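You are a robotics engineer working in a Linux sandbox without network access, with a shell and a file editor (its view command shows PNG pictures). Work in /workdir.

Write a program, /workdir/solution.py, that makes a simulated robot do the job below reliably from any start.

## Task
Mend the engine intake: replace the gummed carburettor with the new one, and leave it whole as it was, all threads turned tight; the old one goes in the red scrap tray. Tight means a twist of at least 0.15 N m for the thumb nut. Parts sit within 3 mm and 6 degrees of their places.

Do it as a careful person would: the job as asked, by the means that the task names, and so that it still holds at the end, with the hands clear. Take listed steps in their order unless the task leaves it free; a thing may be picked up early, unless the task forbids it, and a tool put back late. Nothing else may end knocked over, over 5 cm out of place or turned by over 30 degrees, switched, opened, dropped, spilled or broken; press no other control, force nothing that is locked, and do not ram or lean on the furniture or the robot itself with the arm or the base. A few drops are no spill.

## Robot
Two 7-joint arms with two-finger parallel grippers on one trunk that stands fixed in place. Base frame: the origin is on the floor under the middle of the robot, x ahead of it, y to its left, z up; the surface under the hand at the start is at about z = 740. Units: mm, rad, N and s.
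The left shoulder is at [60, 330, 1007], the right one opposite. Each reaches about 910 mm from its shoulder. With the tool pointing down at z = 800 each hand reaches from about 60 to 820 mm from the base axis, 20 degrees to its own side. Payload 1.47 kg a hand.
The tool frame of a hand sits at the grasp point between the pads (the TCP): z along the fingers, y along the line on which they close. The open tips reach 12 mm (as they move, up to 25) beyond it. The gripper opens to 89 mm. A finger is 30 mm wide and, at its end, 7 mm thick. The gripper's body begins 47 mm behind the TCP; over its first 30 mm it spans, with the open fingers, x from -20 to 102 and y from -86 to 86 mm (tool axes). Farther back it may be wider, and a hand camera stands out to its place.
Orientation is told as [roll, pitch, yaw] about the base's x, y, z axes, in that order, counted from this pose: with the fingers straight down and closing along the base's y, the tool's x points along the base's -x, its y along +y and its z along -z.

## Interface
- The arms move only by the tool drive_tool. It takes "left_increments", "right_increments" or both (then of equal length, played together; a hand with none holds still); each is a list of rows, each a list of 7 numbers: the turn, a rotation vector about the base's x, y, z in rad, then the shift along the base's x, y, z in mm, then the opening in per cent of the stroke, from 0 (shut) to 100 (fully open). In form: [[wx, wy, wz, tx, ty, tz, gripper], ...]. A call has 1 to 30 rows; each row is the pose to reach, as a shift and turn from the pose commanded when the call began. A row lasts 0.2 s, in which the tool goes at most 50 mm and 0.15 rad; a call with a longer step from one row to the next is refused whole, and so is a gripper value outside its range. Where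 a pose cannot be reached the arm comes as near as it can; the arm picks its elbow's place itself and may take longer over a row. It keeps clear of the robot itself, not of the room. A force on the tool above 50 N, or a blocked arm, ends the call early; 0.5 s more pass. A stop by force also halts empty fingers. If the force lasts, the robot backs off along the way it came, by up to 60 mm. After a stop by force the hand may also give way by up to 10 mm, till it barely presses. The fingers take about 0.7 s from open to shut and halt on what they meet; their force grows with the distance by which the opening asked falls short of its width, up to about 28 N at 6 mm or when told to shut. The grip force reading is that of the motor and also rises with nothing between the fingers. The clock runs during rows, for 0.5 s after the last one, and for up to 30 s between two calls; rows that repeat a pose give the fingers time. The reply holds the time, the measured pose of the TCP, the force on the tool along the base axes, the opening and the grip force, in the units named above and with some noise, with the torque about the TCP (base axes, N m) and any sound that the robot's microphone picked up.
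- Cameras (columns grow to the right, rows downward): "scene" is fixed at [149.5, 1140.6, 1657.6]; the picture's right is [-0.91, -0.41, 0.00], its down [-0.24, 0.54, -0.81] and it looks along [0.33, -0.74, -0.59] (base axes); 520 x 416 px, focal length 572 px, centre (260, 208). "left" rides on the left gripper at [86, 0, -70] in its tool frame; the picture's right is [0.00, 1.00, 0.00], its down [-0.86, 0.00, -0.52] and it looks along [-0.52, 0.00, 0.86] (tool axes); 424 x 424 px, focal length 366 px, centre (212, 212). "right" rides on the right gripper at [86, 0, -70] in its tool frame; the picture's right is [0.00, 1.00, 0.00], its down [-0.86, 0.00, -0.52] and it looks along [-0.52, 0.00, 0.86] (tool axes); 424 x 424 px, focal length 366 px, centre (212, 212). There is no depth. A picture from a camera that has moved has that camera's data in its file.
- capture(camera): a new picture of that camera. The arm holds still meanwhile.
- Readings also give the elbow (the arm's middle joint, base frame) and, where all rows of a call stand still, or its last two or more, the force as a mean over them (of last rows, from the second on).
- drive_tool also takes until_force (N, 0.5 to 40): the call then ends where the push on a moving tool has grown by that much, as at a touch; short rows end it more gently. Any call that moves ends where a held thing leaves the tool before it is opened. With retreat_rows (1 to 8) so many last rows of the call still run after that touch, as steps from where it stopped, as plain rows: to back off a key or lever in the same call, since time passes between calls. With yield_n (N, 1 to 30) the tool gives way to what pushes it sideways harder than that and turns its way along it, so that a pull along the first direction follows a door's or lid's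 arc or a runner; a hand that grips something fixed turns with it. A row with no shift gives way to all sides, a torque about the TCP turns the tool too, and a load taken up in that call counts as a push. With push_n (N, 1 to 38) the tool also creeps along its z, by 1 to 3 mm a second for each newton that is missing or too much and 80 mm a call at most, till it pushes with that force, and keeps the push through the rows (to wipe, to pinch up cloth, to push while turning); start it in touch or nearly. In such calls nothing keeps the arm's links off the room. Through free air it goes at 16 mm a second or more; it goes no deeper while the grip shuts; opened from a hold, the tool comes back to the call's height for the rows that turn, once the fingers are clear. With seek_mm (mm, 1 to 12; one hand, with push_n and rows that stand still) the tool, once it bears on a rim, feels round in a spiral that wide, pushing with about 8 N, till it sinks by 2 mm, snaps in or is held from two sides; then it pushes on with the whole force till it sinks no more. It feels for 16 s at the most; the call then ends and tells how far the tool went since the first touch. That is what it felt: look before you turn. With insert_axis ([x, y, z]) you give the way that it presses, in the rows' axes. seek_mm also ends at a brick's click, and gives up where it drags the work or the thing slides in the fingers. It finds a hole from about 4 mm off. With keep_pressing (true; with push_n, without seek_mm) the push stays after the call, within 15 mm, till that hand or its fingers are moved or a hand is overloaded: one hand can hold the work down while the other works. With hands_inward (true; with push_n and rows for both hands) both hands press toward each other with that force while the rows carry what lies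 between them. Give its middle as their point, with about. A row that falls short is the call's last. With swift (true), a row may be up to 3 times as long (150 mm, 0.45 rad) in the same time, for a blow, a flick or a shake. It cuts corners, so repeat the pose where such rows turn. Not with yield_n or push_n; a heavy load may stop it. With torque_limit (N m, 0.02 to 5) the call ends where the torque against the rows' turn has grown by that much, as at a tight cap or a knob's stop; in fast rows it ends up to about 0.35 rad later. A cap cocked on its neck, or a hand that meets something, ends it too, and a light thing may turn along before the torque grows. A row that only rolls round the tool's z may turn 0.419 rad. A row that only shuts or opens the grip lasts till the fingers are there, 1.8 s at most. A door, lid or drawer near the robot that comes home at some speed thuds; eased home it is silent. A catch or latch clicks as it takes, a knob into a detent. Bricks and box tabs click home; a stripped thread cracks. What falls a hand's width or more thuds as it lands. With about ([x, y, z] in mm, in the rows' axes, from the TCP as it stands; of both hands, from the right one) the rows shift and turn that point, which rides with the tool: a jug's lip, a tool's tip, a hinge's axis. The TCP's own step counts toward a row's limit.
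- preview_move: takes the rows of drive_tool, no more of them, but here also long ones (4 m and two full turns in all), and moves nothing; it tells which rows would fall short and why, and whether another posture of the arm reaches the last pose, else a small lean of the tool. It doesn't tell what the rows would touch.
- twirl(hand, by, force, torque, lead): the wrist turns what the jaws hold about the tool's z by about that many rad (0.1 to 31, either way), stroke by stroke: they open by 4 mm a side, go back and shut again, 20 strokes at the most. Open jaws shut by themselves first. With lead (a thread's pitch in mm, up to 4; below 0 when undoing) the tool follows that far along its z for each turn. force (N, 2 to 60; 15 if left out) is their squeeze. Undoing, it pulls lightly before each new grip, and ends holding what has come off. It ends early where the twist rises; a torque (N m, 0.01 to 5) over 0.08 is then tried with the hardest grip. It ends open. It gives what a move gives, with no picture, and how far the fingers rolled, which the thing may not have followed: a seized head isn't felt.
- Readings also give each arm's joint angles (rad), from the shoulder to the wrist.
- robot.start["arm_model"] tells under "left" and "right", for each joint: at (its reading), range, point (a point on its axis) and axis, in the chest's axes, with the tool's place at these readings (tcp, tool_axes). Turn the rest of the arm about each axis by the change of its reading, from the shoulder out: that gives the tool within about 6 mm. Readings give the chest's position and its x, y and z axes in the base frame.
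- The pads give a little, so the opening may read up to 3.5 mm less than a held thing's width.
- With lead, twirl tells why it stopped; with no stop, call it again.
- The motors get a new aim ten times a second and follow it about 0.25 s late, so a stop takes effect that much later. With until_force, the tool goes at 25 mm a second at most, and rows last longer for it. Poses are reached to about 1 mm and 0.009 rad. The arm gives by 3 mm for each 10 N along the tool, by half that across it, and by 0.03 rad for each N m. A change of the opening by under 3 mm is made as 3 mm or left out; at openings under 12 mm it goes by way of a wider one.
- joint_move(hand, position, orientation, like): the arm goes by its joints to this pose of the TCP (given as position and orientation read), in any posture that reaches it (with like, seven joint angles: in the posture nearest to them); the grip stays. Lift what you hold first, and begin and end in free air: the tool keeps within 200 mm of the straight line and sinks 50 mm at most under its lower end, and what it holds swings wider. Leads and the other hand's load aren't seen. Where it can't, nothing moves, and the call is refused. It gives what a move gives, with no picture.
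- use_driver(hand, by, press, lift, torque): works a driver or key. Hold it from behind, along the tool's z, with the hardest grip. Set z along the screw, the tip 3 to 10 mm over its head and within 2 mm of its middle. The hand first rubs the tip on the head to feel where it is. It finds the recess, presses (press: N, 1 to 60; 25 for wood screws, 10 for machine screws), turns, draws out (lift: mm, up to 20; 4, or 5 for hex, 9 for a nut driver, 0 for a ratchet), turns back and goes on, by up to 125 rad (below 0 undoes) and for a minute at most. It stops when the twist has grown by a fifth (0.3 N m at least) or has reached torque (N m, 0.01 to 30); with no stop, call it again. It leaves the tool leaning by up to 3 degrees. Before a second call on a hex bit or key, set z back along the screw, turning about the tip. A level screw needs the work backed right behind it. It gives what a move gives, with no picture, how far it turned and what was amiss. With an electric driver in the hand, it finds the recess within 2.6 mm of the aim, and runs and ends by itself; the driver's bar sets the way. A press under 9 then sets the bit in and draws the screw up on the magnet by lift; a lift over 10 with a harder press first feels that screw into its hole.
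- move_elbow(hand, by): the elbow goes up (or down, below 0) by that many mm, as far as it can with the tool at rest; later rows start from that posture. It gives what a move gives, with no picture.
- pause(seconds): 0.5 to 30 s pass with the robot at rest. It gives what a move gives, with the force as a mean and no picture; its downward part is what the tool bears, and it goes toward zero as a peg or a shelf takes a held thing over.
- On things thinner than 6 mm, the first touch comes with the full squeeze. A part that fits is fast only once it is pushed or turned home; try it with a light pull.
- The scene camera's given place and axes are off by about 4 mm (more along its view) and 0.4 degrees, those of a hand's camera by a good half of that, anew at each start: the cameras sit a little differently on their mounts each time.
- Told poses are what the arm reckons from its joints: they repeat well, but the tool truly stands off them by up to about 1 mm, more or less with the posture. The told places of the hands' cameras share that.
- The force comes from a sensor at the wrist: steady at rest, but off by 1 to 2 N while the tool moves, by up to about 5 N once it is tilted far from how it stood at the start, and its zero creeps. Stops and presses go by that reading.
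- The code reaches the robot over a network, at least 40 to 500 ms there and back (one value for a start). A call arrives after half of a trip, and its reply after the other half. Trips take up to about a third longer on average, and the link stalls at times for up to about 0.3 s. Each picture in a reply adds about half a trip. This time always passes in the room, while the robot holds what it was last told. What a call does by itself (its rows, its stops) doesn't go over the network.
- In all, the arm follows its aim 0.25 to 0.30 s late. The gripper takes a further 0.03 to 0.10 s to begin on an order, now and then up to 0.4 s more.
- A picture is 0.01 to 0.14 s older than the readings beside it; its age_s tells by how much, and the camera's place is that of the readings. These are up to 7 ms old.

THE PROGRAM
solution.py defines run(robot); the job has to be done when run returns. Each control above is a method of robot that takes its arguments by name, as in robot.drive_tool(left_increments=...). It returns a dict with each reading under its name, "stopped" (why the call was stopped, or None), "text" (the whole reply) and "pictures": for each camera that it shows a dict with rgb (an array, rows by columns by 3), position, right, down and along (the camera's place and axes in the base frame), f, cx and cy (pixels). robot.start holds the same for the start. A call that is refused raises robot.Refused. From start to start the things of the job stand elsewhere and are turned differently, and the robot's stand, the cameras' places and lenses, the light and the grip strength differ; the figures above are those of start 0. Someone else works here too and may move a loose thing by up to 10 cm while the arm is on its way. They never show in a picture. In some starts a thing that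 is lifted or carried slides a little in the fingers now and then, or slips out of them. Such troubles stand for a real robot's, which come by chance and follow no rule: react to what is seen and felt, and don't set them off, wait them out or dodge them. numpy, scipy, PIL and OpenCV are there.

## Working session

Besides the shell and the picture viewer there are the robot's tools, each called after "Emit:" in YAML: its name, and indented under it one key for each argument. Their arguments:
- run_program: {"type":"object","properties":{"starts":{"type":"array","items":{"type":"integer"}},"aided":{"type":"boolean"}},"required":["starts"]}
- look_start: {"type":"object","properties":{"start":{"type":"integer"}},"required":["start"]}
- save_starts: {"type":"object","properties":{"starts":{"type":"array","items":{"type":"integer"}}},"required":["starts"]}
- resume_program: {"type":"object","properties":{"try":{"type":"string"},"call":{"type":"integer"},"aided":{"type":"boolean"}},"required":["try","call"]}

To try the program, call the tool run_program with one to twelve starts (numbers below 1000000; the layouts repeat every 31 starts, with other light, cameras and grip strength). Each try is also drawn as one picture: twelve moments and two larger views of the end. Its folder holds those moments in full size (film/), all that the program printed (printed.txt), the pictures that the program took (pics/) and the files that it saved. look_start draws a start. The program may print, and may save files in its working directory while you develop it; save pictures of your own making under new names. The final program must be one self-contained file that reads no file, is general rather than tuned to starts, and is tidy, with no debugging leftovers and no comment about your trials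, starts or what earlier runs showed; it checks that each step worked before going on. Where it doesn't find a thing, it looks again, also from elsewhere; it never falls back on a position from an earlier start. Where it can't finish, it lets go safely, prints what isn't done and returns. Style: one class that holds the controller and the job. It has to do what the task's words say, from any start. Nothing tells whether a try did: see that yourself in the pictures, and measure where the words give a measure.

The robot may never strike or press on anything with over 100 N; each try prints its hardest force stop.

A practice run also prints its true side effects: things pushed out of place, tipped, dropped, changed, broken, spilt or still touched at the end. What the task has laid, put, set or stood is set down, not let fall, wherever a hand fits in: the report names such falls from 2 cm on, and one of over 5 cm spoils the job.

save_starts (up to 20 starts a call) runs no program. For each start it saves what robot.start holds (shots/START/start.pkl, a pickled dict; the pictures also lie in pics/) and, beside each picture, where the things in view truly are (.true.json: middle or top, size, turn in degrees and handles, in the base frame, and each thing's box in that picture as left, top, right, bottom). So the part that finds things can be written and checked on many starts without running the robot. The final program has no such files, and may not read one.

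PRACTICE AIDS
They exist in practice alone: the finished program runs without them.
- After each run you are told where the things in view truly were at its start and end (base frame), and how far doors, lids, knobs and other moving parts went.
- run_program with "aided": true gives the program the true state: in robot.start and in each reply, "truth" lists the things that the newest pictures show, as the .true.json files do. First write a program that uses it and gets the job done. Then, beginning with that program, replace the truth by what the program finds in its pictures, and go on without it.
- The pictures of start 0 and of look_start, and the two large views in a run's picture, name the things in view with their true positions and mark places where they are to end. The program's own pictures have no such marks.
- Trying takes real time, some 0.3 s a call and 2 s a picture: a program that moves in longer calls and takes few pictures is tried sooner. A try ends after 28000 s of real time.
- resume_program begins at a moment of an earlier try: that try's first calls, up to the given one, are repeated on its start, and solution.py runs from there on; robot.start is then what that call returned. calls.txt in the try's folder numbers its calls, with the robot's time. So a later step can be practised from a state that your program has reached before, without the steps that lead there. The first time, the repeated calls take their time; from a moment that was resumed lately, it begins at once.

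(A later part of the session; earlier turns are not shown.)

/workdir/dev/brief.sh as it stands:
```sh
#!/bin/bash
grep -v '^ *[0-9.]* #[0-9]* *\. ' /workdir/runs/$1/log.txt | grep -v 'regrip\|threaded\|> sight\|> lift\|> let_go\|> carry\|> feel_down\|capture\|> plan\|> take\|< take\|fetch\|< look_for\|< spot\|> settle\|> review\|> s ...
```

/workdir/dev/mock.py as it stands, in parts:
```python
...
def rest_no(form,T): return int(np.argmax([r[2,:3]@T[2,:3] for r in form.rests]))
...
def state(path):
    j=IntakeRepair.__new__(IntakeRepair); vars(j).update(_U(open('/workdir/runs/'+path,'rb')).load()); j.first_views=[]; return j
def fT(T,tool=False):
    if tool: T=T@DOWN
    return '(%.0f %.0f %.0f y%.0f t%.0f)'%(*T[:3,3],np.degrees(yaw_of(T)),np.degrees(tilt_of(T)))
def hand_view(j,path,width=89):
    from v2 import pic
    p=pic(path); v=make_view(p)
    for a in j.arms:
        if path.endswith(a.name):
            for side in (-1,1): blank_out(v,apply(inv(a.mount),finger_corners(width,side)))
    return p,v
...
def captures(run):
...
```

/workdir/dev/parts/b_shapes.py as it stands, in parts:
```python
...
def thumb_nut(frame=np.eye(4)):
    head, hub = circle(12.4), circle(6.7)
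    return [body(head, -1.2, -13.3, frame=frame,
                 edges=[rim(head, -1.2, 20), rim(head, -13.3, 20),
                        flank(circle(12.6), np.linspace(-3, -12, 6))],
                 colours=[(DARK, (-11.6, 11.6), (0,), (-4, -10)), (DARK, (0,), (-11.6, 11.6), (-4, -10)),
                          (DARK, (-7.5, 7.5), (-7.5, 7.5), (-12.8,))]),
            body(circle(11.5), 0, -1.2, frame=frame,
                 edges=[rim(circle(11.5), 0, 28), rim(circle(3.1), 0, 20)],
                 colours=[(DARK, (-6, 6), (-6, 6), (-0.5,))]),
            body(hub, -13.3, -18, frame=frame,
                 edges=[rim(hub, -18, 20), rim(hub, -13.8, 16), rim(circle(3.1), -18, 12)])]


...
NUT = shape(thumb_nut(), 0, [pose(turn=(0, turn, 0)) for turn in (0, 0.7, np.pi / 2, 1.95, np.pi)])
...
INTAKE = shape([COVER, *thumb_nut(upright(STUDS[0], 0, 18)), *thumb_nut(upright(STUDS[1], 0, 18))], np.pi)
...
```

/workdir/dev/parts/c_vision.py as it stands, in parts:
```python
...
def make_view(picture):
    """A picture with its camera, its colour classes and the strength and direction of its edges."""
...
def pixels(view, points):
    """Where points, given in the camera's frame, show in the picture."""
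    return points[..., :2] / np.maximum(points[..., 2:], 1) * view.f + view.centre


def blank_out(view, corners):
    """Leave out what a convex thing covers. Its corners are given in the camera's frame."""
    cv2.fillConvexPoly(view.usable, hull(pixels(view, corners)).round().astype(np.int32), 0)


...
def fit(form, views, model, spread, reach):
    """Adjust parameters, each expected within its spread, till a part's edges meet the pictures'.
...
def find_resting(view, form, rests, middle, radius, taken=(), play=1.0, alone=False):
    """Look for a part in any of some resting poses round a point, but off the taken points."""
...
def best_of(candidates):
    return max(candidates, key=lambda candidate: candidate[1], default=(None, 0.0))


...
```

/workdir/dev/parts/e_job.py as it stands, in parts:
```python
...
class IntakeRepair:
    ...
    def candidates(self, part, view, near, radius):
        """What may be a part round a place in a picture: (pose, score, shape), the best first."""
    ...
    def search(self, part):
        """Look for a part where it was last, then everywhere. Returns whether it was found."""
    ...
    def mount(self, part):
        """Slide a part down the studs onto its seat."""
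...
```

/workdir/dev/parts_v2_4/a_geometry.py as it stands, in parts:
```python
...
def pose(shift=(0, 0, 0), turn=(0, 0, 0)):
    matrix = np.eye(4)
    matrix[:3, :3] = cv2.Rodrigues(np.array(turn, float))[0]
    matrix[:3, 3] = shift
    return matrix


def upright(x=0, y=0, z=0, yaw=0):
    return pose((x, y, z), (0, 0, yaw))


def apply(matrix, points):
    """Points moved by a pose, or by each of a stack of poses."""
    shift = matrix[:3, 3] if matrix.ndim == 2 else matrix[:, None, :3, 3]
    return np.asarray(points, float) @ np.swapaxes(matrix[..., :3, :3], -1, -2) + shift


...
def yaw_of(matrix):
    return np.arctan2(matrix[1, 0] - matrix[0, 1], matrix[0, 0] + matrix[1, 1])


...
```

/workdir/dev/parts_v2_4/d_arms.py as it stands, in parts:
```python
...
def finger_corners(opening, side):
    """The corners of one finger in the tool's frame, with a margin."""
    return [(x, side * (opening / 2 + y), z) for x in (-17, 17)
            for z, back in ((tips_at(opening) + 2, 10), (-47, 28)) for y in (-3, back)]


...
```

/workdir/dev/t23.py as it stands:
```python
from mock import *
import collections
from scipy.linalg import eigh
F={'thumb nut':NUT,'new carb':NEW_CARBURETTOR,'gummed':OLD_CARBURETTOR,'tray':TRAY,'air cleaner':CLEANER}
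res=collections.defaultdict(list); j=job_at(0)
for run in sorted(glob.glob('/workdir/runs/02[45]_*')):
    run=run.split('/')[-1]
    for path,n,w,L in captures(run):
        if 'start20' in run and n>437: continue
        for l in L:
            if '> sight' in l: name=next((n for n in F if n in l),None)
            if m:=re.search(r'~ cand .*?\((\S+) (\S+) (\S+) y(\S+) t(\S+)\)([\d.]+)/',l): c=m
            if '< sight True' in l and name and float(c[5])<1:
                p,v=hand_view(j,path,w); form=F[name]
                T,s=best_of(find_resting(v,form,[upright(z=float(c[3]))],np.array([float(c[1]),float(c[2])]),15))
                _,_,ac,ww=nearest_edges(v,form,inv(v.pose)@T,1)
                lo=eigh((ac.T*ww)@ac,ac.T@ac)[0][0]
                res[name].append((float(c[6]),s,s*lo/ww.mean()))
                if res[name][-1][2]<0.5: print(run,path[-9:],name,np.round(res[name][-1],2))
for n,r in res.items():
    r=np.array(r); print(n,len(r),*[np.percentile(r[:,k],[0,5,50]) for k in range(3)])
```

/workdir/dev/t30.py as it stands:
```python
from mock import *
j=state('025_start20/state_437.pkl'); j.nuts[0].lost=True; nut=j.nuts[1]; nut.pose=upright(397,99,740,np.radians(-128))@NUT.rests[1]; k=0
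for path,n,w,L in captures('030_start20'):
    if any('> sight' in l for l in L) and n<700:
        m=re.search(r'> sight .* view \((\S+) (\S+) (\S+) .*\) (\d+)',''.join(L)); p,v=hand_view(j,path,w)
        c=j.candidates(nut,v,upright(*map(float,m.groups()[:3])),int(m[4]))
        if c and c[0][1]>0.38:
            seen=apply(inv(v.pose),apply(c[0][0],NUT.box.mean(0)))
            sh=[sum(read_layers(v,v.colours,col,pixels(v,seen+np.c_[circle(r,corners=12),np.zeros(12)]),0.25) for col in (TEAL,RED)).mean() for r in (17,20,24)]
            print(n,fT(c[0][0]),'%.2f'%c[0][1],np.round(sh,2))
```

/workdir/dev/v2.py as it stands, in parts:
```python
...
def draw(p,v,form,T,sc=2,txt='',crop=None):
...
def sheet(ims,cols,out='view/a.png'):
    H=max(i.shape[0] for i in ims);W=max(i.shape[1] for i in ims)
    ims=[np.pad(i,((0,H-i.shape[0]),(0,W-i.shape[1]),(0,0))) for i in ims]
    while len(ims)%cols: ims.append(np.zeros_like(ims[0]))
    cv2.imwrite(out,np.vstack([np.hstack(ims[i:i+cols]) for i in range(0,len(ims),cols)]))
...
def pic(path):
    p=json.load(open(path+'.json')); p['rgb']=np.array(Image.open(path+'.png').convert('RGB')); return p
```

```bash
cd /workdir; dev/brief.sh 032_start20 170 | head -120
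```

```text
   0.0 #437  tip cost 3.976480739929525
 781.3 #442   ~ cand second nut (388.3 -10.1 759.3 y14.8 t0.0)0.83/0 (388.3 -10.1 759.3 y-0.7 t0.0)0.83/0 (388.3 -10.1 759.3 y-0.6 t0.0)0.82/0 (388.3 -10.1 759.3 y-0.6 t0
 781.3 #442  < sight True (388.3 -10.1 758.1 y-89.8 t0.0) 
 790.0 #447 > set_down right (400.0 100.0 758.3 y-127.5 t40.1)
 796.4 #450  < feel_down -0.12
 799.8 #454   ~ cand second nut (397.2 100.2 757.5 y-135.9 t40.1)0.70/0 (397.2 100.2 757.5 y-135.9 t40.1)0.70/0 (397.1 100.2 757.3 y-135.8 t40.1)0.70/0 (397.2 100.2 757.4
 799.8 #454  < sight True (397.2 100.2 758.3 y-129.5 t40.1) 
 799.8 #454  tip cost 6.921998298249942
 810.7 #459   ~ cand second nut (396.7 99.9 759.0 y-135.6 t40.1)0.80/0 (396.7 99.9 759.0 y-135.6 t40.1)0.80/0 (396.7 99.9 759.0 y-135.7 t40.1)0.80/0 (396.7 99.9 759.0 y-1
 810.7 #459  < sight True (396.7 99.9 758.3 y-129.4 t40.1) 
 818.9 #464 > set_down right (400.0 100.0 752.5 y-127.5 t90.0)
 824.5 #467  < feel_down 1.83
 827.9 #471   ~ cand second nut (400.4 100.6 752.7 y-126.3 t90.0)0.66/0 (400.5 100.7 753.9 y-126.3 t89.9)0.66/0 (400.4 100.5 752.5 y-126.2 t90.0)0.66/0 (399.9 100.6 752.2
 827.9 #471  < sight True (400.4 100.6 752.5 y-126.5 t90.0) 
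 827.9 #471  tip cost 9.907136672208665
 838.9 #476   ~ cand second nut (399.9 100.4 753.8 y-126.8 t90.0)0.70/0 (399.5 100.4 753.5 y-129.4 t90.0)0.64/0 (399.4 100.4 753.4 y-129.5 t90.0)0.63/0 (403.7 105.6 761.0
 838.9 #476  < sight True (399.9 100.4 752.5 y-126.9 t90.0) 
 847.0 #481 > set_down right (400.0 100.0 745.1 y-127.5 t154.7)
 853.5 #484  < feel_down -0.03
 856.7 #488   ~ cand second nut (398.6 99.2 740.9 y90.0 t180.0)0.80/0 (398.6 99.2 740.9 y90.0 t180.0)0.80/0 (398.6 99.3 758.6 y17.7 t0.0)0.74/0 (398.6 99.3 758.6 y18.3 t0
 856.7 #488  < sight True (398.6 99.2 740.1 y0.0 t180.0) 
 856.7 #488 FLIPPED
 856.7 #488 > start_nut second nut
 856.7 #488    < plan [right,grip(-12.1 0.0 -25.6 y0.0 t140.0) w25 e1.5,(380.0 120.0 751.2 y-123.3 t111.7)] 13.7s
 879.4 #493     ~ cand second nut (398.5 99.2 741.2 y-90.0 t180.0)0.85/0 (398.5 99.2 741.2 y-90.0 t180.0)0.85/0 (398.6 99.2 741.1 y180.0 t180.0)0.82/0 (398.4 99.1 758.0 y
 879.4 #493    < sight True (398.5 99.2 740.1 y0.0 t180.0) 
 887.8 #498   > set_down right (380.0 120.0 751.2 y-123.3 t111.7)
 893.9 #501    < feel_down 1.46
 897.1 #505     ~ cand second nut (379.2 123.3 753.6 y-124.1 t90.0)0.61/0 (379.6 123.3 753.9 y-121.5 t90.0)0.61/0 (386.7 135.1 753.8 y58.6 t90.0)0.52/0 (382.3 128.4 758.1
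 897.1 #505    < sight True (379.2 123.3 752.5 y-124.3 t90.0) 
 897.1 #505    < plan [right,grip(-16.4 0.0 -0.5 y0.0 t70.0) w25 e0.0,(380.0 120.0 758.3 y-123.3 t40.1)] 13.0s
 918.6 #510     ~ cand second nut (380.2 123.8 753.1 y-121.0 t90.0)0.64/0 (380.1 123.8 753.0 y-122.1 t90.0)0.63/0 (380.1 123.9 753.1 y-122.1 t90.0)0.63/0 (379.8 124.0 752
 918.6 #510    < sight True (380.2 123.8 752.5 y-121.2 t90.0) 
 926.6 #515   > set_down right (380.0 120.0 758.3 y-123.3 t40.1)
 932.2 #518    < feel_down 0.74
 935.4 #522     ~ cand second nut (378.6 119.4 759.8 y-124.6 t40.1)0.70/0 (378.6 119.4 759.8 y-124.6 t40.1)0.70/0 (378.6 119.3 759.8 y-124.5 t40.1)0.70/0 (378.7 119.6 760
 935.4 #522    < sight True (378.6 119.4 758.3 y-123.6 t40.1) 
 935.4 #522    < plan [right,grip(-6.0 0.0 9.9 y0.0 t20.0) w25 e0.0,(380.0 120.0 758.1 y-125.4 t0.0)] 10.6s
 954.4 #527     ~ cand second nut (378.6 119.3 757.9 y-125.2 t40.1)0.68/0 (378.6 119.3 757.9 y-126.1 t40.1)0.68/0 (378.6 119.3 757.9 y-126.3 t40.1)0.68/0 (378.6 119.3 758
 954.4 #527    < sight True (378.6 119.3 758.3 y-124.0 t40.1) 
 962.5 #532   > set_down right (380.0 120.0 758.1 y-125.4 t0.0)
 968.0 #535    < feel_down 1.33
 971.4 #539     ~ cand second nut (380.2 121.5 759.8 y-112.5 t0.1)0.78/0 (380.0 121.2 759.5 y6.8 t0.0)0.78/0 (380.0 121.2 759.5 y6.8 t0.0)0.78/0 (379.4 120.4 744.1 y0.0 t
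 971.4 #539    < sight True (380.2 121.5 758.2 y-125.4 t0.1) 
 971.4 #539    < plan [left,grip(0.0 0.0 11.0 y0.0 t0.0) w25 e0.0,(571.2 107.9 934.1 y89.8 t0.0)] 0.1s
 985.3 #545     ~ cand second nut (380.2 121.4 759.0 y-126.1 t0.1)0.80/0 (380.2 121.4 759.1 y5.0 t0.0)0.80/0 (380.2 121.4 759.0 y5.5 t0.0)0.79/0 (380.2 121.4 759.0 y5.5 t
 985.3 #545    < sight True (380.2 121.4 758.2 y-125.4 t0.1) 
 993.1 #550  > hold_over left (571.2 107.9 934.1 y-43.1 t0.0) 7
 999.1 #553     ~ find_held (572.8 105.1 954.0 y-44.9 t2.8) 0.79 0.6s
 999.1 #553   < check_grip grip (-2.3 0.7 9.7 y1.8 t2.9) part (572.8 105.1 954.0 y-44.9 t2.8)
1005.1 #557  < feel_down -0.77
```

```bash
cd /workdir/dev; sed -i 's/colours=\[(DARK, (-6, 6), (-6, 6), (-0.5,))\]),/colours=[(DARK, (-3.6, 3.6), (-3.6, 3.6), (-0.5,))]),/' parts/b_shapes.py; cat > t34.py <<'E'
from mock import *
j=state('025_start20/state_437.pkl'); j.nuts[0].lost=True; nut=j.nuts[1]; nut.lost=True
for path,n,w,L in captures('032_start20'):
    if any('> sight' in l for l in L):
        m=re.search(r'> sight .* view \((\S+) (\S+) (\S+) .*\) (\d+)',''.join(L)); p,v=hand_view(j,path,w)
        c=j.candidates(nut,v,upright(*map(float,m.groups()[:3])),int(m[4])); d={}
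        for T,s,_ in c: d.setdefault(rest_no(NUT,T),s)
        print(n,fT(c[0][0]),{k:round(float(s),2) for k,s in d.items()})
E
(python3 t34.py >/tmp/o1 & python3 t23.py >/tmp/o2; wait); cat /tmp/o1; tail -5 /tmp/o2; python3 t30.py; cd ..; python3 dev/build.py dev/hook.py; cp -r dev/parts dev/parts_v2_5
```

```text
442 (388 -9 759 y-1 t0) {0: 0.83, 4: 0.48, 1: 0.46, 2: 0.44, 3: 0.42}
454 (397 102 758 y-136 t40) {1: 0.7, 3: 0.53, 2: 0.44, 0: 0.39, 4: 0.36}
459 (397 101 759 y-136 t40) {1: 0.8, 3: 0.3, 2: 0.29, 0: 0.27, 4: 0.22}
471 (400 102 753 y-126 t90) {2: 0.66, 3: 0.38, 1: 0.35, 0: 0.32, 4: 0.3}
476 (400 102 753 y-126 t90) {2: 0.69, 1: 0.48, 0: 0.48, 3: 0.36, 4: 0.35}
488 (398 100 741 y90 t180) {4: 0.8, 0: 0.73, 1: 0.48, 2: 0.45, 3: 0.39}
493 (399 100 741 y153 t180) {4: 0.85, 0: 0.76, 2: 0.48, 1: 0.44, 3: 0.35}
505 (380 125 754 y-122 t90) {2: 0.61, 1: 0.52, 0: 0.51, 3: 0.4, 4: 0.39}
510 (380 125 753 y-121 t90) {2: 0.64, 3: 0.44, 1: 0.41, 0: 0.4, 4: 0.36}
522 (379 121 760 y-125 t40) {1: 0.7, 3: 0.3, 4: 0.28, 2: 0.28, 0: 0.24}
527 (379 121 758 y-126 t40) {1: 0.68, 3: 0.54, 2: 0.4, 0: 0.34, 4: 0.3}
539 (380 123 759 y4 t0) {0: 0.8, 4: 0.51, 2: 0.46, 3: 0.46, 1: 0.45}
545 (380 120 760 y6 t0) {0: 0.79, 1: 0.48, 2: 0.46, 3: 0.4, 4: 0.37}
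new carb 51 [0.54 0.59 0.69] [0.54 0.59 0.68] [0.52 0.58 0.67]
tray 45 [0.47 0.61 0.76] [0.57 0.59 0.73] [0.41 0.47 0.68]
thumb nut 44 [0.59 0.62 0.73] [0.67 0.69 0.79] [0.65 0.67 0.77]
air cleaner 44 [0.72 0.76 0.83] [0.71 0.75 0.81] [0.68 0.7  0.76]
gummed 65 [0.53 0.57 0.67] [0.54 0.58 0.66] [0.53 0.53 0.63]
442 (388 -9 759 y-1 t0) 0.83 [1. 1. 1.]
454 (397 101 757 y-133 t40) 0.70 [1. 1. 1.]
459 (397 101 759 y-133 t40) 0.80 [1. 1. 1.]
469 (399 102 758 y-129 t40) 0.84 [1. 1. 1.]
475 (397 101 759 y-133 t40) 0.76 [1. 1. 1.]
502 (525 -14 751 y-84 t112) 0.42 [0.67 0.67 0.67]
507 (518 -12 759 y-90 t90) 0.40 [0.58 0.67 0.67]
521 (395 98 758 y-132 t40) 0.67 [1. 1. 1.]
552 (820 -196 757 y-1 t0) 0.44 [0. 0. 0.]
591 (885 -332 740 y143 t180) 0.41 [0. 0. 0.]
607 (742 -26 759 y-7 t0) 0.42 [0. 0. 0.]
626 (393 97 758 y-128 t40) 0.76 [0.88 0.88 0.88]
639 (399 102 759 y-130 t40) 0.82 [1. 1. 1.]
645 (397 101 759 y-133 t40) 0.75 [1. 1. 1.]
686 (506 162 759 y-178 t90) 0.40 [0.58 0.67 0.67]
691 (396 98 758 y-131 t40) 0.67 [1. 1. 1.]
1646 lines
```

```bash
cd /workdir/dev; cat > t35.py <<'E'
from mock import *
from v2 import pic,sheet,draw
j=state('025_start20/state_437.pkl'); j.nuts[0].lost=True; nut=j.nuts[1]; nut.lost=True; ims=[]
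for path,n,w,L in captures('032_start20'):
    if n in (488,493):
        p,v=hand_view(j,path,w)
        c=j.candidates(nut,v,upright(400,100,750),25)
        for k in (4,0):
            T,s,_=next(x for x in c if rest_no(NUT,x[0])==k)
            cc=(pixels(v,apply(inv(v.pose)@T,(0,0,-9)))*5).astype(int)
            im=np.pad(draw(p,v,NUT,T,5,''),((200,200),(200,200),(0,0))); ims.append(im[cc[1]:cc[1]+400,cc[0]:cc[0]+400])
sheet(ims,4,'/workdir/view/a.png')
E
python3 t35.py
```

```text
(no output)
```

View /workdir/view/a.png

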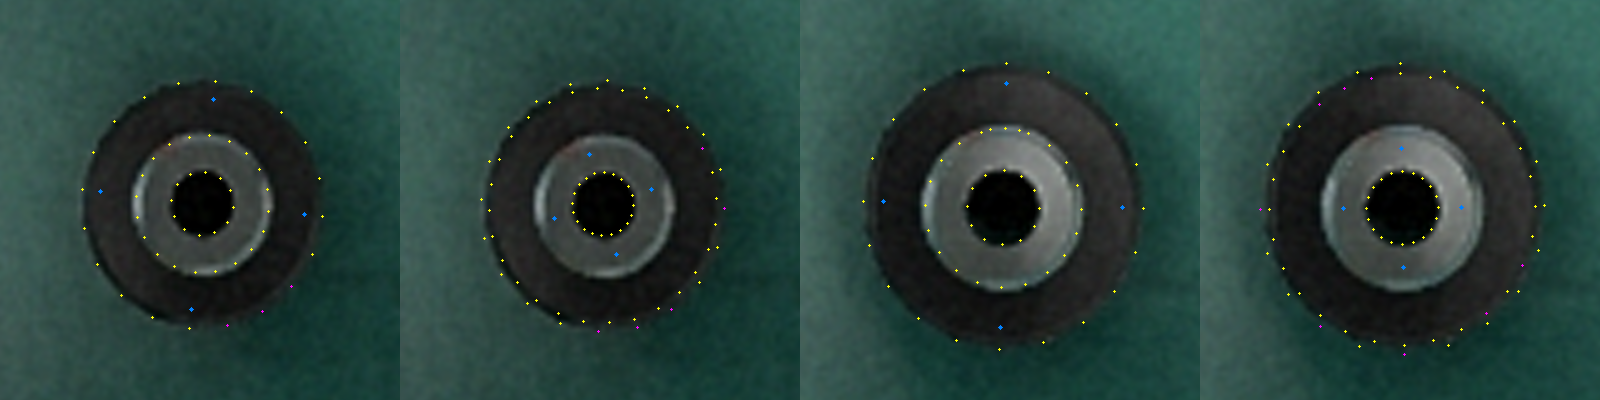

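```bash
cd /workdir/dev; sed -i 's/colours=\[(DARK, (-3.6, 3.6), (-3.6, 3.6), (-0.5,))\]),/colours=[(DARK, (-6, 6), (-6, 6), (-0.5,)), (DARK, (-5, 5), (0,), (-0.5,))]),/' parts/b_shapes.py; python3 t30.py; cd ..; python3 dev/build.py dev/hook.py; rm -r dev/parts_v2_5; cp -r dev/parts dev/parts_v2_5
```

```text
442 (388 -9 759 y-1 t0) 0.83 [1. 1. 1.]
454 (397 101 757 y-133 t40) 0.70 [1. 1. 1.]
459 (397 101 759 y-133 t40) 0.80 [1. 1. 1.]
469 (399 102 758 y-129 t40) 0.84 [1. 1. 1.]
475 (397 101 759 y-133 t40) 0.76 [1. 1. 1.]
502 (525 -14 751 y-84 t112) 0.42 [0.67 0.67 0.67]
507 (518 -12 759 y-90 t90) 0.40 [0.58 0.67 0.67]
521 (395 98 758 y-132 t40) 0.67 [1. 1. 1.]
552 (765 -199 759 y25 t0) 0.38 [0.25 0.25 0.17]
591 (885 -332 740 y143 t180) 0.41 [0. 0. 0.]
607 (742 -26 759 y-8 t0) 0.42 [0. 0. 0.]
621 (622 -3 746 y166 t180) 0.39 [0.58 0.58 0.58]
626 (393 97 758 y-128 t40) 0.76 [0.88 0.88 0.88]
639 (399 102 759 y-130 t40) 0.82 [1. 1. 1.]
645 (397 101 759 y-133 t40) 0.75 [1. 1. 1.]
691 (396 98 758 y-131 t40) 0.67 [1. 1. 1.]
1646 lines
```

Emit:
run_program:
  starts: [96,26,27,28,30,31,33,35]

```text
start 96: the program ran to its end; ended at 197 s after 135 calls; force stops 0; side effects: none; picture: runs/033_start96/film.png
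truly, at the start (base frame, mm): heat insulator middle [680.0, 270.0, 809.0], turned 90.0 degrees; new carburettor middle [872.0, 111.0, 765.0], turned 167.0 degrees; filter base middle [680.0, 270.0, 874.0], turned 90.0 degrees; air cleaner cover middle [680.0, 270.0, 891.0], turned 90.0 degrees; thumb nut middle [680.0, 243.0, 919.0], turned 90.0 degrees; thumb nut middle [680.0, 297.0, 919.0], turned 90.0 degrees; gummed carburettor middle [689.0, 270.0, 841.0], turned 90.0 degrees; red scrap tray top [607.0, -106.0, 744.0], turned 99.0 degrees
truly, at the end (base frame, mm): heat insulator middle [680.0, 270.0, 809.0], turned 90.0 degrees; new carburettor middle [872.0, 111.0, 765.0], turned 167.0 degrees; filter base middle [680.0, 270.0, 874.0], turned 90.0 degrees; air cleaner cover middle [680.0, 270.0, 891.0], turned 90.0 degrees; thumb nut middle [680.0, 243.0, 919.0], turned 90.0 degrees; thumb nut middle [680.0, 297.0, 919.0], turned 90.0 degrees; gummed carburettor middle [689.0, 270.0, 841.0], turned 90.0 degrees; red scrap tray top [607.0, -106.0, 744.0], turned 99.0 degrees; leaflet middle [424.0, 550.0, 873.0], turned 92.0 degrees
Giving up: the engine is nowhere to be seen.
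Not done: finding the engine, finding the new carburettor and the tray, taking the thumb nuts off, taking the air cleaner off, scrapping the gummed carburettor, fitting the new carburettor, fitting the air cleaner, tightening the first thumb nut, tightening the second thumb nut, the last look.
t=197 engine None

start 26: the program ran to its end; ended at 758 s after 396 calls; force stops 0; side effects: none; picture: runs/033_start26/film.png
truly, at the start (base frame, mm): heat insulator middle [570.0, 80.0, 809.0], turned -90.0 degrees; new carburettor middle [471.0, 105.0, 765.0], turned 139.0 degrees; filter base middle [570.0, 80.0, 874.0], turned -90.0 degrees; air cleaner cover middle [570.0, 80.0, 891.0], turned -90.0 degrees; thumb nut middle [570.0, 107.0, 919.0], turned -90.0 degrees; thumb nut middle [570.0, 53.0, 919.0], turned -90.0 degrees; gummed carburettor middle [561.0, 80.0, 841.0], turned -90.0 degrees; red scrap tray top [364.0, 320.0, 744.0], turned 178.0 degrees
truly, at the end (base frame, mm): heat insulator middle [570.0, 80.0, 809.0], turned -90.0 degrees; new carburettor middle [562.0, 80.0, 841.0], turned -90.0 degrees; filter base middle [570.0, 81.0, 874.0], turned -90.0 degrees; air cleaner cover middle [570.0, 80.0, 891.0], turned -90.0 degrees; thumb nut middle [570.0, 107.0, 919.0], turned 165.0 degrees; thumb nut middle [570.0, 53.0, 919.0], turned 139.0 degrees; gummed carburettor middle [364.0, 325.0, 769.0], turned -2.0 degrees; red scrap tray top [364.0, 320.0, 744.0], turned 178.0 degrees; scrap tray middle [364.0, 320.0, 757.0], turned 178.0 degrees
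The intake is mended.
t=758 engine (570.4 79.5 909.9 y89.8 t0.0)

start 27: the program ran to its end; ended at 767 s after 425 calls; force stops 0; side effects: none; picture: runs/033_start27/film.png
truly, at the start (base frame, mm): heat insulator middle [570.0, -20.0, 809.0], turned -90.0 degrees; new carburettor middle [582.0, 137.0, 765.0], turned -122.0 degrees; filter base middle [570.0, -20.0, 874.0], turned -90.0 degrees; air cleaner cover middle [570.0, -20.0, 891.0], turned -90.0 degrees; thumb nut middle [570.0, 7.0, 919.0], turned -90.0 degrees; thumb nut middle [570.0, -47.0, 919.0], turned -90.0 degrees; gummed carburettor middle [561.0, -20.0, 841.0], turned -90.0 degrees; red scrap tray top [509.0, 300.0, 744.0], turned -125.0 degrees; scrap tray middle [509.0, 300.0, 757.0], turned -125.0 degrees
truly, at the end (base frame, mm): heat insulator middle [570.0, -20.0, 809.0], turned -90.0 degrees; new carburettor middle [562.0, -20.0, 841.0], turned -90.0 degrees; filter base middle [570.0, -21.0, 874.0], turned -90.0 degrees; air cleaner cover middle [571.0, -20.0, 890.0], turned -90.0 degrees; thumb nut middle [570.0, 7.0, 919.0], turned -88.0 degrees; thumb nut middle [570.0, -47.0, 919.0], turned -114.0 degrees; gummed carburettor middle [508.0, 299.0, 769.0], turned -125.0 degrees; red scrap tray top [509.0, 300.0, 744.0], turned -125.0 degrees
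The intake is mended.
t=767 engine (569.9 -19.9 909.9 y90.1 t0.0)

start 28: the program ran to its end; ended at 261 s after 159 calls; force stops 0; side effects: none; picture: runs/033_start28/film.png
truly, at the start (base frame, mm): heat insulator middle [620.0, -70.0, 809.0], turned -90.0 degrees; new carburettor middle [499.0, 97.0, 765.0], turned 31.0 degrees; filter base middle [620.0, -70.0, 874.0], turned -90.0 degrees; air cleaner cover middle [620.0, -70.0, 891.0], turned -90.0 degrees; thumb nut middle [620.0, -43.0, 919.0], turned -90.0 degrees; thumb nut middle [620.0, -97.0, 919.0], turned -90.0 degrees; gummed carburettor middle [611.0, -70.0, 841.0], turned -90.0 degrees; red scrap tray top [627.0, 282.0, 744.0], turned -69.0 degrees
truly, at the end (base frame, mm): heat insulator middle [620.0, -70.0, 809.0], turned -90.0 degrees; new carburettor middle [499.0, 97.0, 765.0], turned 31.0 degrees; filter base middle [620.0, -70.0, 874.0], turned -90.0 degrees; air cleaner cover middle [620.0, -70.0, 891.0], turned -90.0 degrees; thumb nut middle [620.0, -43.0, 919.0], turned -90.0 degrees; thumb nut middle [620.0, -97.0, 919.0], turned -90.0 degrees; gummed carburettor middle [611.0, -70.0, 841.0], turned -90.0 degrees; red scrap tray top [627.0, 282.0, 744.0], turned -69.0 degrees
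Giving up: the engine is nowhere to be seen.
Not done: finding the engine, finding the new carburettor and the tray, taking the thumb nuts off, taking the air cleaner off, scrapping the gummed carburettor, fitting the new carburettor, fitting the air cleaner, tightening the first thumb nut, tightening the second thumb nut, the last look.
t=261 engine None

start 30: the program ran to its end; ended at 846 s after 428 calls; force stops 0; side effects: none; picture: runs/033_start30/film.png
truly, at the start (base frame, mm): heat insulator middle [620.0, -70.0, 809.0], turned -90.0 degrees; new carburettor middle [628.0, 73.0, 765.0], turned 37.0 degrees; filter base middle [620.0, -70.0, 874.0], turned -90.0 degrees; air cleaner cover middle [620.0, -70.0, 891.0], turned -90.0 degrees; thumb nut middle [620.0, -43.0, 919.0], turned -90.0 degrees; thumb nut middle [620.0, -97.0, 919.0], turned -90.0 degrees; gummed carburettor middle [611.0, -70.0, 841.0], turned -90.0 degrees; red scrap tray top [684.0, 308.0, 744.0], turned -95.0 degrees
truly, at the end (base frame, mm): heat insulator middle [620.0, -70.0, 809.0], turned -90.0 degrees; new carburettor middle [612.0, -70.0, 841.0], turned -90.0 degrees; filter base middle [620.0, -70.0, 874.0], turned -90.0 degrees; air cleaner cover middle [620.0, -70.0, 891.0], turned -90.0 degrees; thumb nut middle [620.0, -43.0, 919.0], turned -7.0 degrees; thumb nut middle [620.0, -97.0, 919.0], turned 176.0 degrees; gummed carburettor middle [687.0, 312.0, 769.0], turned -96.0 degrees
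The intake is mended.
t=846 engine (619.3 -69.8 910.3 y89.9 t0.0)

start 31: the program ran to its end; ended at 730 s after 421 calls; force stops 0; side effects: none; picture: runs/033_start31/film.png
truly, at the start (base frame, mm): heat insulator middle [620.0, 130.0, 809.0], turned -90.0 degrees; new carburettor middle [550.0, 299.0, 765.0], turned -73.0 degrees; filter base middle [620.0, 130.0, 874.0], turned -90.0 degrees; air cleaner cover middle [620.0, 130.0, 891.0], turned -90.0 degrees; thumb nut middle [620.0, 157.0, 919.0], turned -90.0 degrees; thumb nut middle [620.0, 103.0, 919.0], turned -90.0 degrees; gummed carburettor middle [611.0, 130.0, 841.0], turned -90.0 degrees; red scrap tray top [651.0, 446.0, 744.0], turned -87.0 degrees
truly, at the end (base frame, mm): heat insulator middle [620.0, 130.0, 809.0], turned -90.0 degrees; new carburettor middle [612.0, 130.0, 841.0], turned -90.0 degrees; filter base middle [621.0, 130.0, 874.0], turned -90.0 degrees; air cleaner cover middle [621.0, 130.0, 890.0], turned -90.0 degrees; thumb nut middle [620.0, 157.0, 919.0], turned 59.0 degrees; thumb nut middle [620.0, 103.0, 919.0], turned 131.0 degrees; gummed carburettor middle [653.0, 447.0, 769.0], turned -87.0 degrees; red scrap tray top [651.0, 446.0, 744.0], turned -87.0 degrees
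Trouble: the fingers missed the first thumb nut.
The intake is mended.
t=730 engine (620.0 130.0 909.6 y90.2 t0.0)

start 33: the program ran to its end; ended at 819 s after 434 calls; force stops 0; side effects: none; picture: runs/033_start33/film.png
truly, at the start (base frame, mm): heat insulator middle [570.0, -120.0, 809.0], turned -90.0 degrees; new carburettor middle [446.0, -95.0, 765.0], turned 172.0 degrees; filter base middle [570.0, -120.0, 874.0], turned -90.0 degrees; air cleaner cover middle [570.0, -120.0, 891.0], turned -90.0 degrees; thumb nut middle [570.0, -93.0, 919.0], turned -90.0 degrees; thumb nut middle [570.0, -147.0, 919.0], turned -90.0 degrees; gummed carburettor middle [561.0, -120.0, 841.0], turned -90.0 degrees; red scrap tray top [687.0, 135.0, 744.0], turned -88.0 degrees
truly, at the end (base frame, mm): heat insulator middle [570.0, -120.0, 809.0], turned -90.0 degrees; new carburettor middle [562.0, -120.0, 841.0], turned -90.0 degrees; filter base middle [570.0, -121.0, 874.0], turned -90.0 degrees; air cleaner cover middle [571.0, -120.0, 890.0], turned -90.0 degrees; thumb nut middle [570.0, -93.0, 919.0], turned -102.0 degrees; thumb nut middle [570.0, -147.0, 919.0], turned 142.0 degrees; gummed carburettor middle [684.0, 136.0, 769.0], turned 92.0 degrees; red scrap tray top [687.0, 135.0, 744.0], turned -88.0 degrees
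The intake is mended.
t=819 engine (570.2 -120.3 910.1 y89.9 t0.0)

start 35: the program ran to its end; ended at 1068 s after 548 calls; force stops 1, the hardest at 50 N; side effects: none; picture: runs/033_start35/film.png
truly, at the start (base frame, mm): heat insulator middle [670.0, -120.0, 809.0], turned -90.0 degrees; new carburettor middle [715.0, 77.0, 765.0], turned 137.0 degrees; filter base middle [670.0, -120.0, 874.0], turned -90.0 degrees; air cleaner cover middle [670.0, -120.0, 891.0], turned -90.0 degrees; thumb nut middle [670.0, -93.0, 919.0], turned -90.0 degrees; thumb nut middle [670.0, -147.0, 919.0], turned -90.0 degrees; gummed carburettor middle [661.0, -120.0, 841.0], turned -90.0 degrees; red scrap tray top [723.0, 243.0, 744.0], turned -58.0 degrees
truly, at the end (base frame, mm): heat insulator middle [670.0, -120.0, 809.0], turned -90.0 degrees; new carburettor middle [662.0, -120.0, 841.0], turned -90.0 degrees; filter base middle [670.0, -121.0, 874.0], turned -90.0 degrees; air cleaner cover middle [671.0, -121.0, 890.0], turned -90.0 degrees; thumb nut middle [670.0, -93.0, 919.0], turned 152.0 degrees; thumb nut middle [670.0, -147.0, 919.0], turned 123.0 degrees; gummed carburettor middle [722.0, 242.0, 769.0], turned 122.0 degrees; red scrap tray top [723.0, 243.0, 744.0], turned -58.0 degrees
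Trouble: the second thumb nut doesn't catch its thread.
Trouble: the second thumb nut doesn't catch its thread.
Trouble: the arm was stopped on its way.
Trouble: the second thumb nut slipped out of the fingers.
The intake is mended.
t=1068 engine (670.6 -119.9 910.9 y89.8 t0.0)
```

```bash
cd /workdir; dev/brief.sh 033_start96 170 | head -40; echo; dev/brief.sh 033_start28 170 | head -50; for s in 26 27 30 31 33 35; do echo == $s; dev/brief.sh 033_start$s 170 | head -8; done
```

```text
   0.0 #0 > find_engine
   0.0 #0   ~ find_resting (683.3 273.1 910.9 y89.8 t0.0) 0.62 2.1s
   0.0 #0  > measure_engine (683.3 273.1 910.9 y89.8 t0.0)
   8.5 #5    ~ find_resting (674.3 269.6 908.5 y89.9 t0.0) 0.79 0.2s
  24.1 #19   > touch_nut left (674.3 269.6 908.5 y89.9 t0.0)
  33.8 #24   < touch_nut 927.94
  33.8 #24  < measure_engine False
  33.8 #24   ~ find_resting (676.5 275.0 909.2 y89.5 t0.0) 0.85 1.2s
  33.8 #24  > measure_engine (676.5 275.0 909.2 y89.5 t0.0)
  43.0 #29    ~ find_resting (674.2 269.4 908.3 y89.8 t0.0) 0.78 0.3s
  58.4 #43   > touch_nut left (674.2 269.4 908.3 y89.8 t0.0)
  68.3 #48   < touch_nut 927.84
  68.3 #48  < measure_engine False
  68.3 #48   ~ find_resting (587.9 121.8 909.5 y175.9 t0.0) 0.21 1.1s
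  68.3 #48  > look_at_scene
  75.2 #51  < look_at_scene view
  75.2 #51   ~ find_resting (683.3 273.1 910.9 y89.9 t0.0) 0.63 2.0s
  75.2 #51  > measure_engine (683.3 273.1 910.9 y89.9 t0.0)
  82.4 #55    ~ find_resting (674.3 269.6 908.3 y89.9 t0.0) 0.79 0.3s
  97.9 #69   > touch_nut left (674.3 269.6 908.3 y89.9 t0.0)
 107.5 #74   < touch_nut 927.84
 107.5 #74  < measure_engine False
 113.4 #79   ~ find_resting (410.1 52.3 910.4 y94.5 t0.0) 0.09 0.7s
 118.6 #83   ~ find_resting (423.8 393.0 907.8 y104.5 t0.0) 0.21 0.4s
 123.9 #87   ~ find_resting (675.3 273.1 907.9 y89.8 t0.0) 0.84 0.3s
 123.9 #87  > measure_engine (675.3 273.1 907.9 y89.8 t0.0)
 128.1 #91    ~ find_resting (674.5 269.6 908.1 y89.9 t0.0) 0.79 0.3s
 143.7 #105   > touch_nut left (674.5 269.6 908.1 y89.9 t0.0)
 153.4 #110   < touch_nut 927.94
 153.4 #110  < measure_engine False
 162.3 #115   ~ find_resting (607.3 177.5 907.0 y102.1 t0.0) 0.26 0.7s
 172.7 #120   ~ find_resting (909.0 -89.8 910.2 y90.1 t0.0) 0.12 0.6s
 181.6 #124   ~ find_resting (751.3 -554.1 909.9 y50.5 t0.0) 0.13 0.5s
 187.0 #128   ~ find_resting (316.1 -301.5 910.8 y-176.6 t0.0) 0.13 0.5s
 192.7 #132   ~ find_resting (275.0 -171.6 910.2 y14.4 t0.0) 0.15 0.7s
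 192.7 #132  !! find_engine the engine is nowhere to be seen
 192.7 #132 > withdraw

   0.0 #0 > find_engine
   0.0 #0   ~ find_resting (618.6 -57.7 910.6 y90.4 t0.0) 0.62 1.6s
   0.0 #0  > measure_engine (618.6 -57.7 910.6 y90.4 t0.0)
   8.2 #5    ~ find_resting (616.6 -73.7 908.9 y89.9 t0.0) 0.78 0.3s
  26.8 #19   > touch_nut right (616.6 -73.7 908.9 y89.9 t0.0)
  37.9 #24   < touch_nut 927.94
  37.9 #24  < measure_engine False
  37.9 #24   ~ find_resting (484.3 1.1 908.4 y100.2 t0.0) 0.32 1.1s
  37.9 #24   ~ find_resting (621.6 -74.6 909.1 y90.0 t0.0) 0.77 1.3s
  37.9 #24  > measure_engine (621.6 -74.6 909.1 y90.0 t0.0)
  49.1 #29    ~ find_resting (616.5 -73.4 909.1 y90.0 t0.0) 0.78 0.3s
  67.3 #43   > touch_nut right (616.5 -73.4 909.1 y90.0 t0.0)
  78.1 #48   < touch_nut 928.04
  78.1 #48  < measure_engine False
  78.1 #48  > look_at_scene
  84.0 #51  < look_at_scene view
  84.0 #51   ~ find_resting (618.5 -57.6 910.6 y90.1 t0.0) 0.61 1.9s
  84.0 #51  > measure_engine (618.5 -57.6 910.6 y90.1 t0.0)
  92.0 #55    ~ find_resting (616.6 -73.8 909.0 y90.0 t0.0) 0.78 0.3s
 110.3 #69   > touch_nut right (616.6 -73.8 909.0 y90.0 t0.0)
 121.2 #74   < touch_nut 928.04
 121.2 #74  < measure_engine False
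 133.2 #80   ~ find_resting (541.4 -88.6 910.0 y85.8 t0.0) 0.24 0.7s
 139.9 #84   ~ find_resting (315.1 302.5 909.2 y-0.4 t0.0) 0.15 0.7s
 146.2 #88   ~ find_resting (734.9 451.2 907.9 y177.2 t0.0) 0.11 0.6s
 151.1 #92   ~ find_resting (565.7 -15.2 910.7 y68.9 t0.0) 0.21 0.6s
 159.8 #97   ~ find_resting (620.1 -74.9 909.0 y90.1 t0.0) 0.75 0.4s
 159.8 #97  > measure_engine (620.1 -74.9 909.0 y90.1 t0.0)
 165.0 #101    ~ find_resting (616.8 -73.7 909.1 y89.9 t0.0) 0.77 0.4s
 183.6 #115   > touch_nut right (616.8 -73.7 909.1 y89.9 t0.0)
 194.4 #120   < touch_nut 928.04
 194.4 #120  < measure_engine False
 203.9 #125   ~ find_resting (840.0 -438.0 910.2 y114.8 t0.0) 0.21 0.7s
 210.2 #129   ~ find_resting (314.1 -301.7 910.1 y0.0 t0.0) 0.12 0.4s
 215.8 #133   ~ find_resting (620.0 -65.5 909.4 y89.4 t0.0) 0.66 1.1s
 215.8 #133  > measure_engine (620.0 -65.5 909.4 y89.4 t0.0)
 223.2 #137    ~ find_resting (616.8 -73.8 909.1 y89.9 t0.0) 0.76 0.4s
 241.8 #151   > touch_nut right (616.8 -73.8 909.1 y89.9 t0.0)
 252.8 #156   < touch_nut 927.84
 252.8 #156  < measure_engine False
 252.8 #156  !! find_engine the engine is nowhere to be seen
 252.8 #156 > withdraw
== 26
   0.0 #0 > find_engine
   0.0 #0   ~ find_resting (569.8 88.9 910.1 y90.0 t0.0) 0.67 1.5s
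   0.0 #0  > measure_engine (569.8 88.9 910.1 y90.0 t0.0)
   7.8 #5    ~ find_resting (570.1 78.6 908.0 y90.2 t0.0) 0.74 0.3s
  24.9 #19   > touch_nut left (570.1 78.6 908.0 y90.2 t0.0)
  35.4 #24   < touch_nut 927.94
  35.4 #24   > note_engine (570.4 79.5 909.9 y89.8 t0.0)
  35.4 #24  < measure_engine True
== 27
   0.0 #0 > find_engine
   0.0 #0   ~ find_resting (568.4 -30.6 907.9 y89.9 t0.0) 0.61 1.3s
   0.0 #0  > measure_engine (568.4 -30.6 907.9 y89.9 t0.0)
   7.5 #5    ~ find_resting (568.0 -19.7 910.8 y90.0 t0.0) 0.75 0.3s
  23.2 #19   > touch_nut right (568.0 -19.7 910.8 y90.0 t0.0)
  33.3 #24   < touch_nut 927.94
  33.3 #24   > note_engine (569.9 -19.9 909.9 y90.1 t0.0)
  33.3 #24  < measure_engine True
== 30
   0.0 #0 > find_engine
   0.0 #0   ~ find_resting (641.0 -55.9 910.7 y90.0 t0.0) 0.69 1.6s
   0.0 #0  > measure_engine (641.0 -55.9 910.7 y90.0 t0.0)
   8.3 #5    ~ find_resting (617.9 -70.1 909.8 y89.7 t0.0) 0.75 0.3s
  26.1 #19   > touch_nut right (617.9 -70.1 909.8 y89.7 t0.0)
  36.8 #24   < touch_nut 928.34
  36.8 #24   > note_engine (619.3 -69.8 910.3 y89.9 t0.0)
  36.8 #24  < measure_engine True
== 31
   0.0 #0 > find_engine
   0.0 #0   ~ find_resting (626.6 132.7 911.3 y89.7 t0.0) 0.72 1.0s
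   0.0 #0  > measure_engine (626.6 132.7 911.3 y89.7 t0.0)
  10.5 #5    ~ find_resting (619.8 129.9 907.1 y90.5 t0.0) 0.69 0.3s
  25.0 #19   > touch_nut left (619.8 129.9 907.1 y90.5 t0.0)
  33.2 #23   < touch_nut 927.64
  33.2 #23   > note_engine (620.0 130.0 909.6 y90.2 t0.0)
  33.2 #23  < measure_engine True
== 33
   0.0 #0 > find_engine
   0.0 #0   ~ find_resting (570.5 -119.6 910.1 y90.1 t0.0) 0.73 1.1s
   0.0 #0  > measure_engine (570.5 -119.6 910.1 y90.1 t0.0)
   7.3 #5    ~ find_resting (567.9 -120.4 906.9 y89.7 t0.0) 0.79 0.3s
  22.8 #19   > touch_nut right (567.9 -120.4 906.9 y89.7 t0.0)
  31.4 #23   < touch_nut 928.14
  31.4 #23   > note_engine (570.2 -120.3 910.1 y89.9 t0.0)
  31.4 #23  < measure_engine True
== 35
   0.0 #0 > find_engine
   0.0 #0   ~ find_resting (670.0 -137.4 909.5 y89.8 t0.0) 0.62 1.4s
   0.0 #0  > measure_engine (670.0 -137.4 909.5 y89.8 t0.0)
   7.6 #5    ~ find_resting (672.0 -120.7 907.9 y89.8 t0.0) 0.76 0.3s
  23.4 #19   > touch_nut right (672.0 -120.7 907.9 y89.8 t0.0)
  32.0 #23   < touch_nut 928.94
  32.0 #23   > note_engine (670.6 -119.9 910.9 y89.8 t0.0)
  32.0 #23  < measure_engine True
```

```bash
cd /workdir/dev; cat > t36.py <<'E'
from mock import *
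from v2 import pic
def load(run):
    C=captures(run)[:4]; d='/workdir/runs/'+run
    log=open(d+'/log.txt').read()
    m=re.search(r'> touch_nut (\w+) \((\S+) (\S+) (\S+) y(\S+) ',log); z=float(re.search(r'< touch_nut (\S+)',log)[1])-18
    rough=upright(float(m[2]),float(m[3]),z,np.radians(float(m[5]))); views=[]
    for path,n,w,L in C[1:]:
        v=make_view(pic(path)); mount=np.eye(4); mount[:3,:3]=np.array([[0,1,0],[-0.857,0,-0.515],[-0.515,0,0.857]]).T; mount[:3,3]=(86,0,-70)
        for side in (-1,1): blank_out(v,apply(inv(mount),finger_corners(89,side)))
        views.append(v)
    return rough,views
if __name__=='__main__':
  for run in ('033_start96','033_start28','033_start26','033_start35'):
    rough,views=load(run); print(run,fT(rough))
    def model(values):
        engine, correction = rough @ upright(*values[:2], 0, values[2]), pose(values[3:6], values[6:])
        return [inv(view.pose @ correction) @ engine for view in views]
    for v in views:
        T,s=best_of(find_resting(v,INTAKE,[upright(z=rough[2,3])],rough[:2,3],25,play=5)); print('   single',T[:3,3],np.degrees(yaw_of(T)).round(1),round(s,2), pixels(v,apply(inv(v.pose),T[:3,3]))-pixels(v,apply(inv(v.pose),rough[:3,3])))
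    for reach in (6,10,15,20):
        values, score = fit(INTAKE, views, model, (5, 5, 0.05, 2, 2, 2, 0.004, 0.004, 0.004), reach)
        print(reach,(rough @ upright(*values[:2], 0, values[2]))[:2,3],values[3:6],values[6:]*1000,round(score,2))
E
python3 t36.py
```

```text
033_start96 (674 270 910 y90 t0)
   single [674.04 270.91 908.27] 89.9 0.79 [0.79 0.66]
   single [679.4  265.66 908.63] 89.7 0.77 [  7.01 -11.23]
   single [684.7  270.82 908.25] 89.9 0.79 [20.79 -5.64]
6 [674.88 269.94] [-0.19 -0.67 -1.91] [-4.38 -4.09 -2.46] 0.36
10 [676.24 270.54] [-2.44 -0.32 -1.28] [-5.84  1.24  1.77] 0.36
15 [679.35 270.9 ] [-4.52  0.5  -1.04] [-4.16 -4.18 -0.57] 0.81
20 [679.35 270.9 ] [-4.53  0.5  -1.04] [-4.17 -4.14 -0.55] 0.81
033_start28 (617 -74 910 y90 t0)
   single [616.33 -74.55 908.76] 90.0 0.77 [-1.23  0.03]
   single [614.88 -68.23 908.68] 90.2 0.79 [-11.56  -2.54]
   single [621.52 -66.31 908.33] 90.1 0.74 [-15.04   6.65]
6 [618.94 -70.66] [ 4.14 -2.21 -2.34] [-3.62 -0.73 -0.88] 0.78
10 [618.96 -70.63] [ 4.31 -2.2  -2.41] [-3.45 -1.56 -1.47] 0.79
15 [618.96 -70.63] [ 4.3  -2.2  -2.41] [-3.44 -1.55 -1.46] 0.79
20 [618.96 -70.63] [ 4.31 -2.2  -2.41] [-3.45 -1.56 -1.47] 0.79
033_start26 (570 79 910 y90 t0)
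   single [570.19  79.11 907.57] 90.0 0.74 [ 0.33 -1.39]
   single [571.23  79.73 907.25] 89.7 0.74 [-3.07 -3.49]
   single [570.46  80.5  907.23] 89.9 0.73 [-1.08 -5.94]
6 [570.42  79.88] [-0.17  0.21 -1.66] [-9.76  2.1   0.99] 0.78
10 [570.42  79.88] [-0.17  0.21 -1.66] [-9.76  2.11  0.99] 0.78
15 [570.42  79.88] [-0.17  0.21 -1.66] [-9.77  2.12  1.  ] 0.78
20 [570.42  79.88] [-0.17  0.21 -1.66] [-9.75  2.12  1.  ] 0.78
033_start35 (672 -121 911 y90 t0)
   single [ 672.69 -120.26  907.65] 89.8 0.75 [ 1.63 -3.51]
   single [ 671.5  -121.47  907.26] 90.0 0.77 [ 1.18 -2.29]
   single [ 670.69 -120.18  907.41] 89.8 0.78 [ 2.14 -1.82]
6 [ 671.7  -120.33] [-0.96  0.53 -3.17] [-5.03  0.    0.59] 0.81
10 [ 671.7  -120.33] [-0.96  0.54 -3.16] [-5.01 -0.01  0.58] 0.81
15 [ 671.7  -120.33] [-0.96  0.54 -3.16] [-5.01 -0.02  0.57] 0.81
20 [ 671.7  -120.33] [-0.96  0.54 -3.16] [-5.02 -0.03  0.57] 0.81
```

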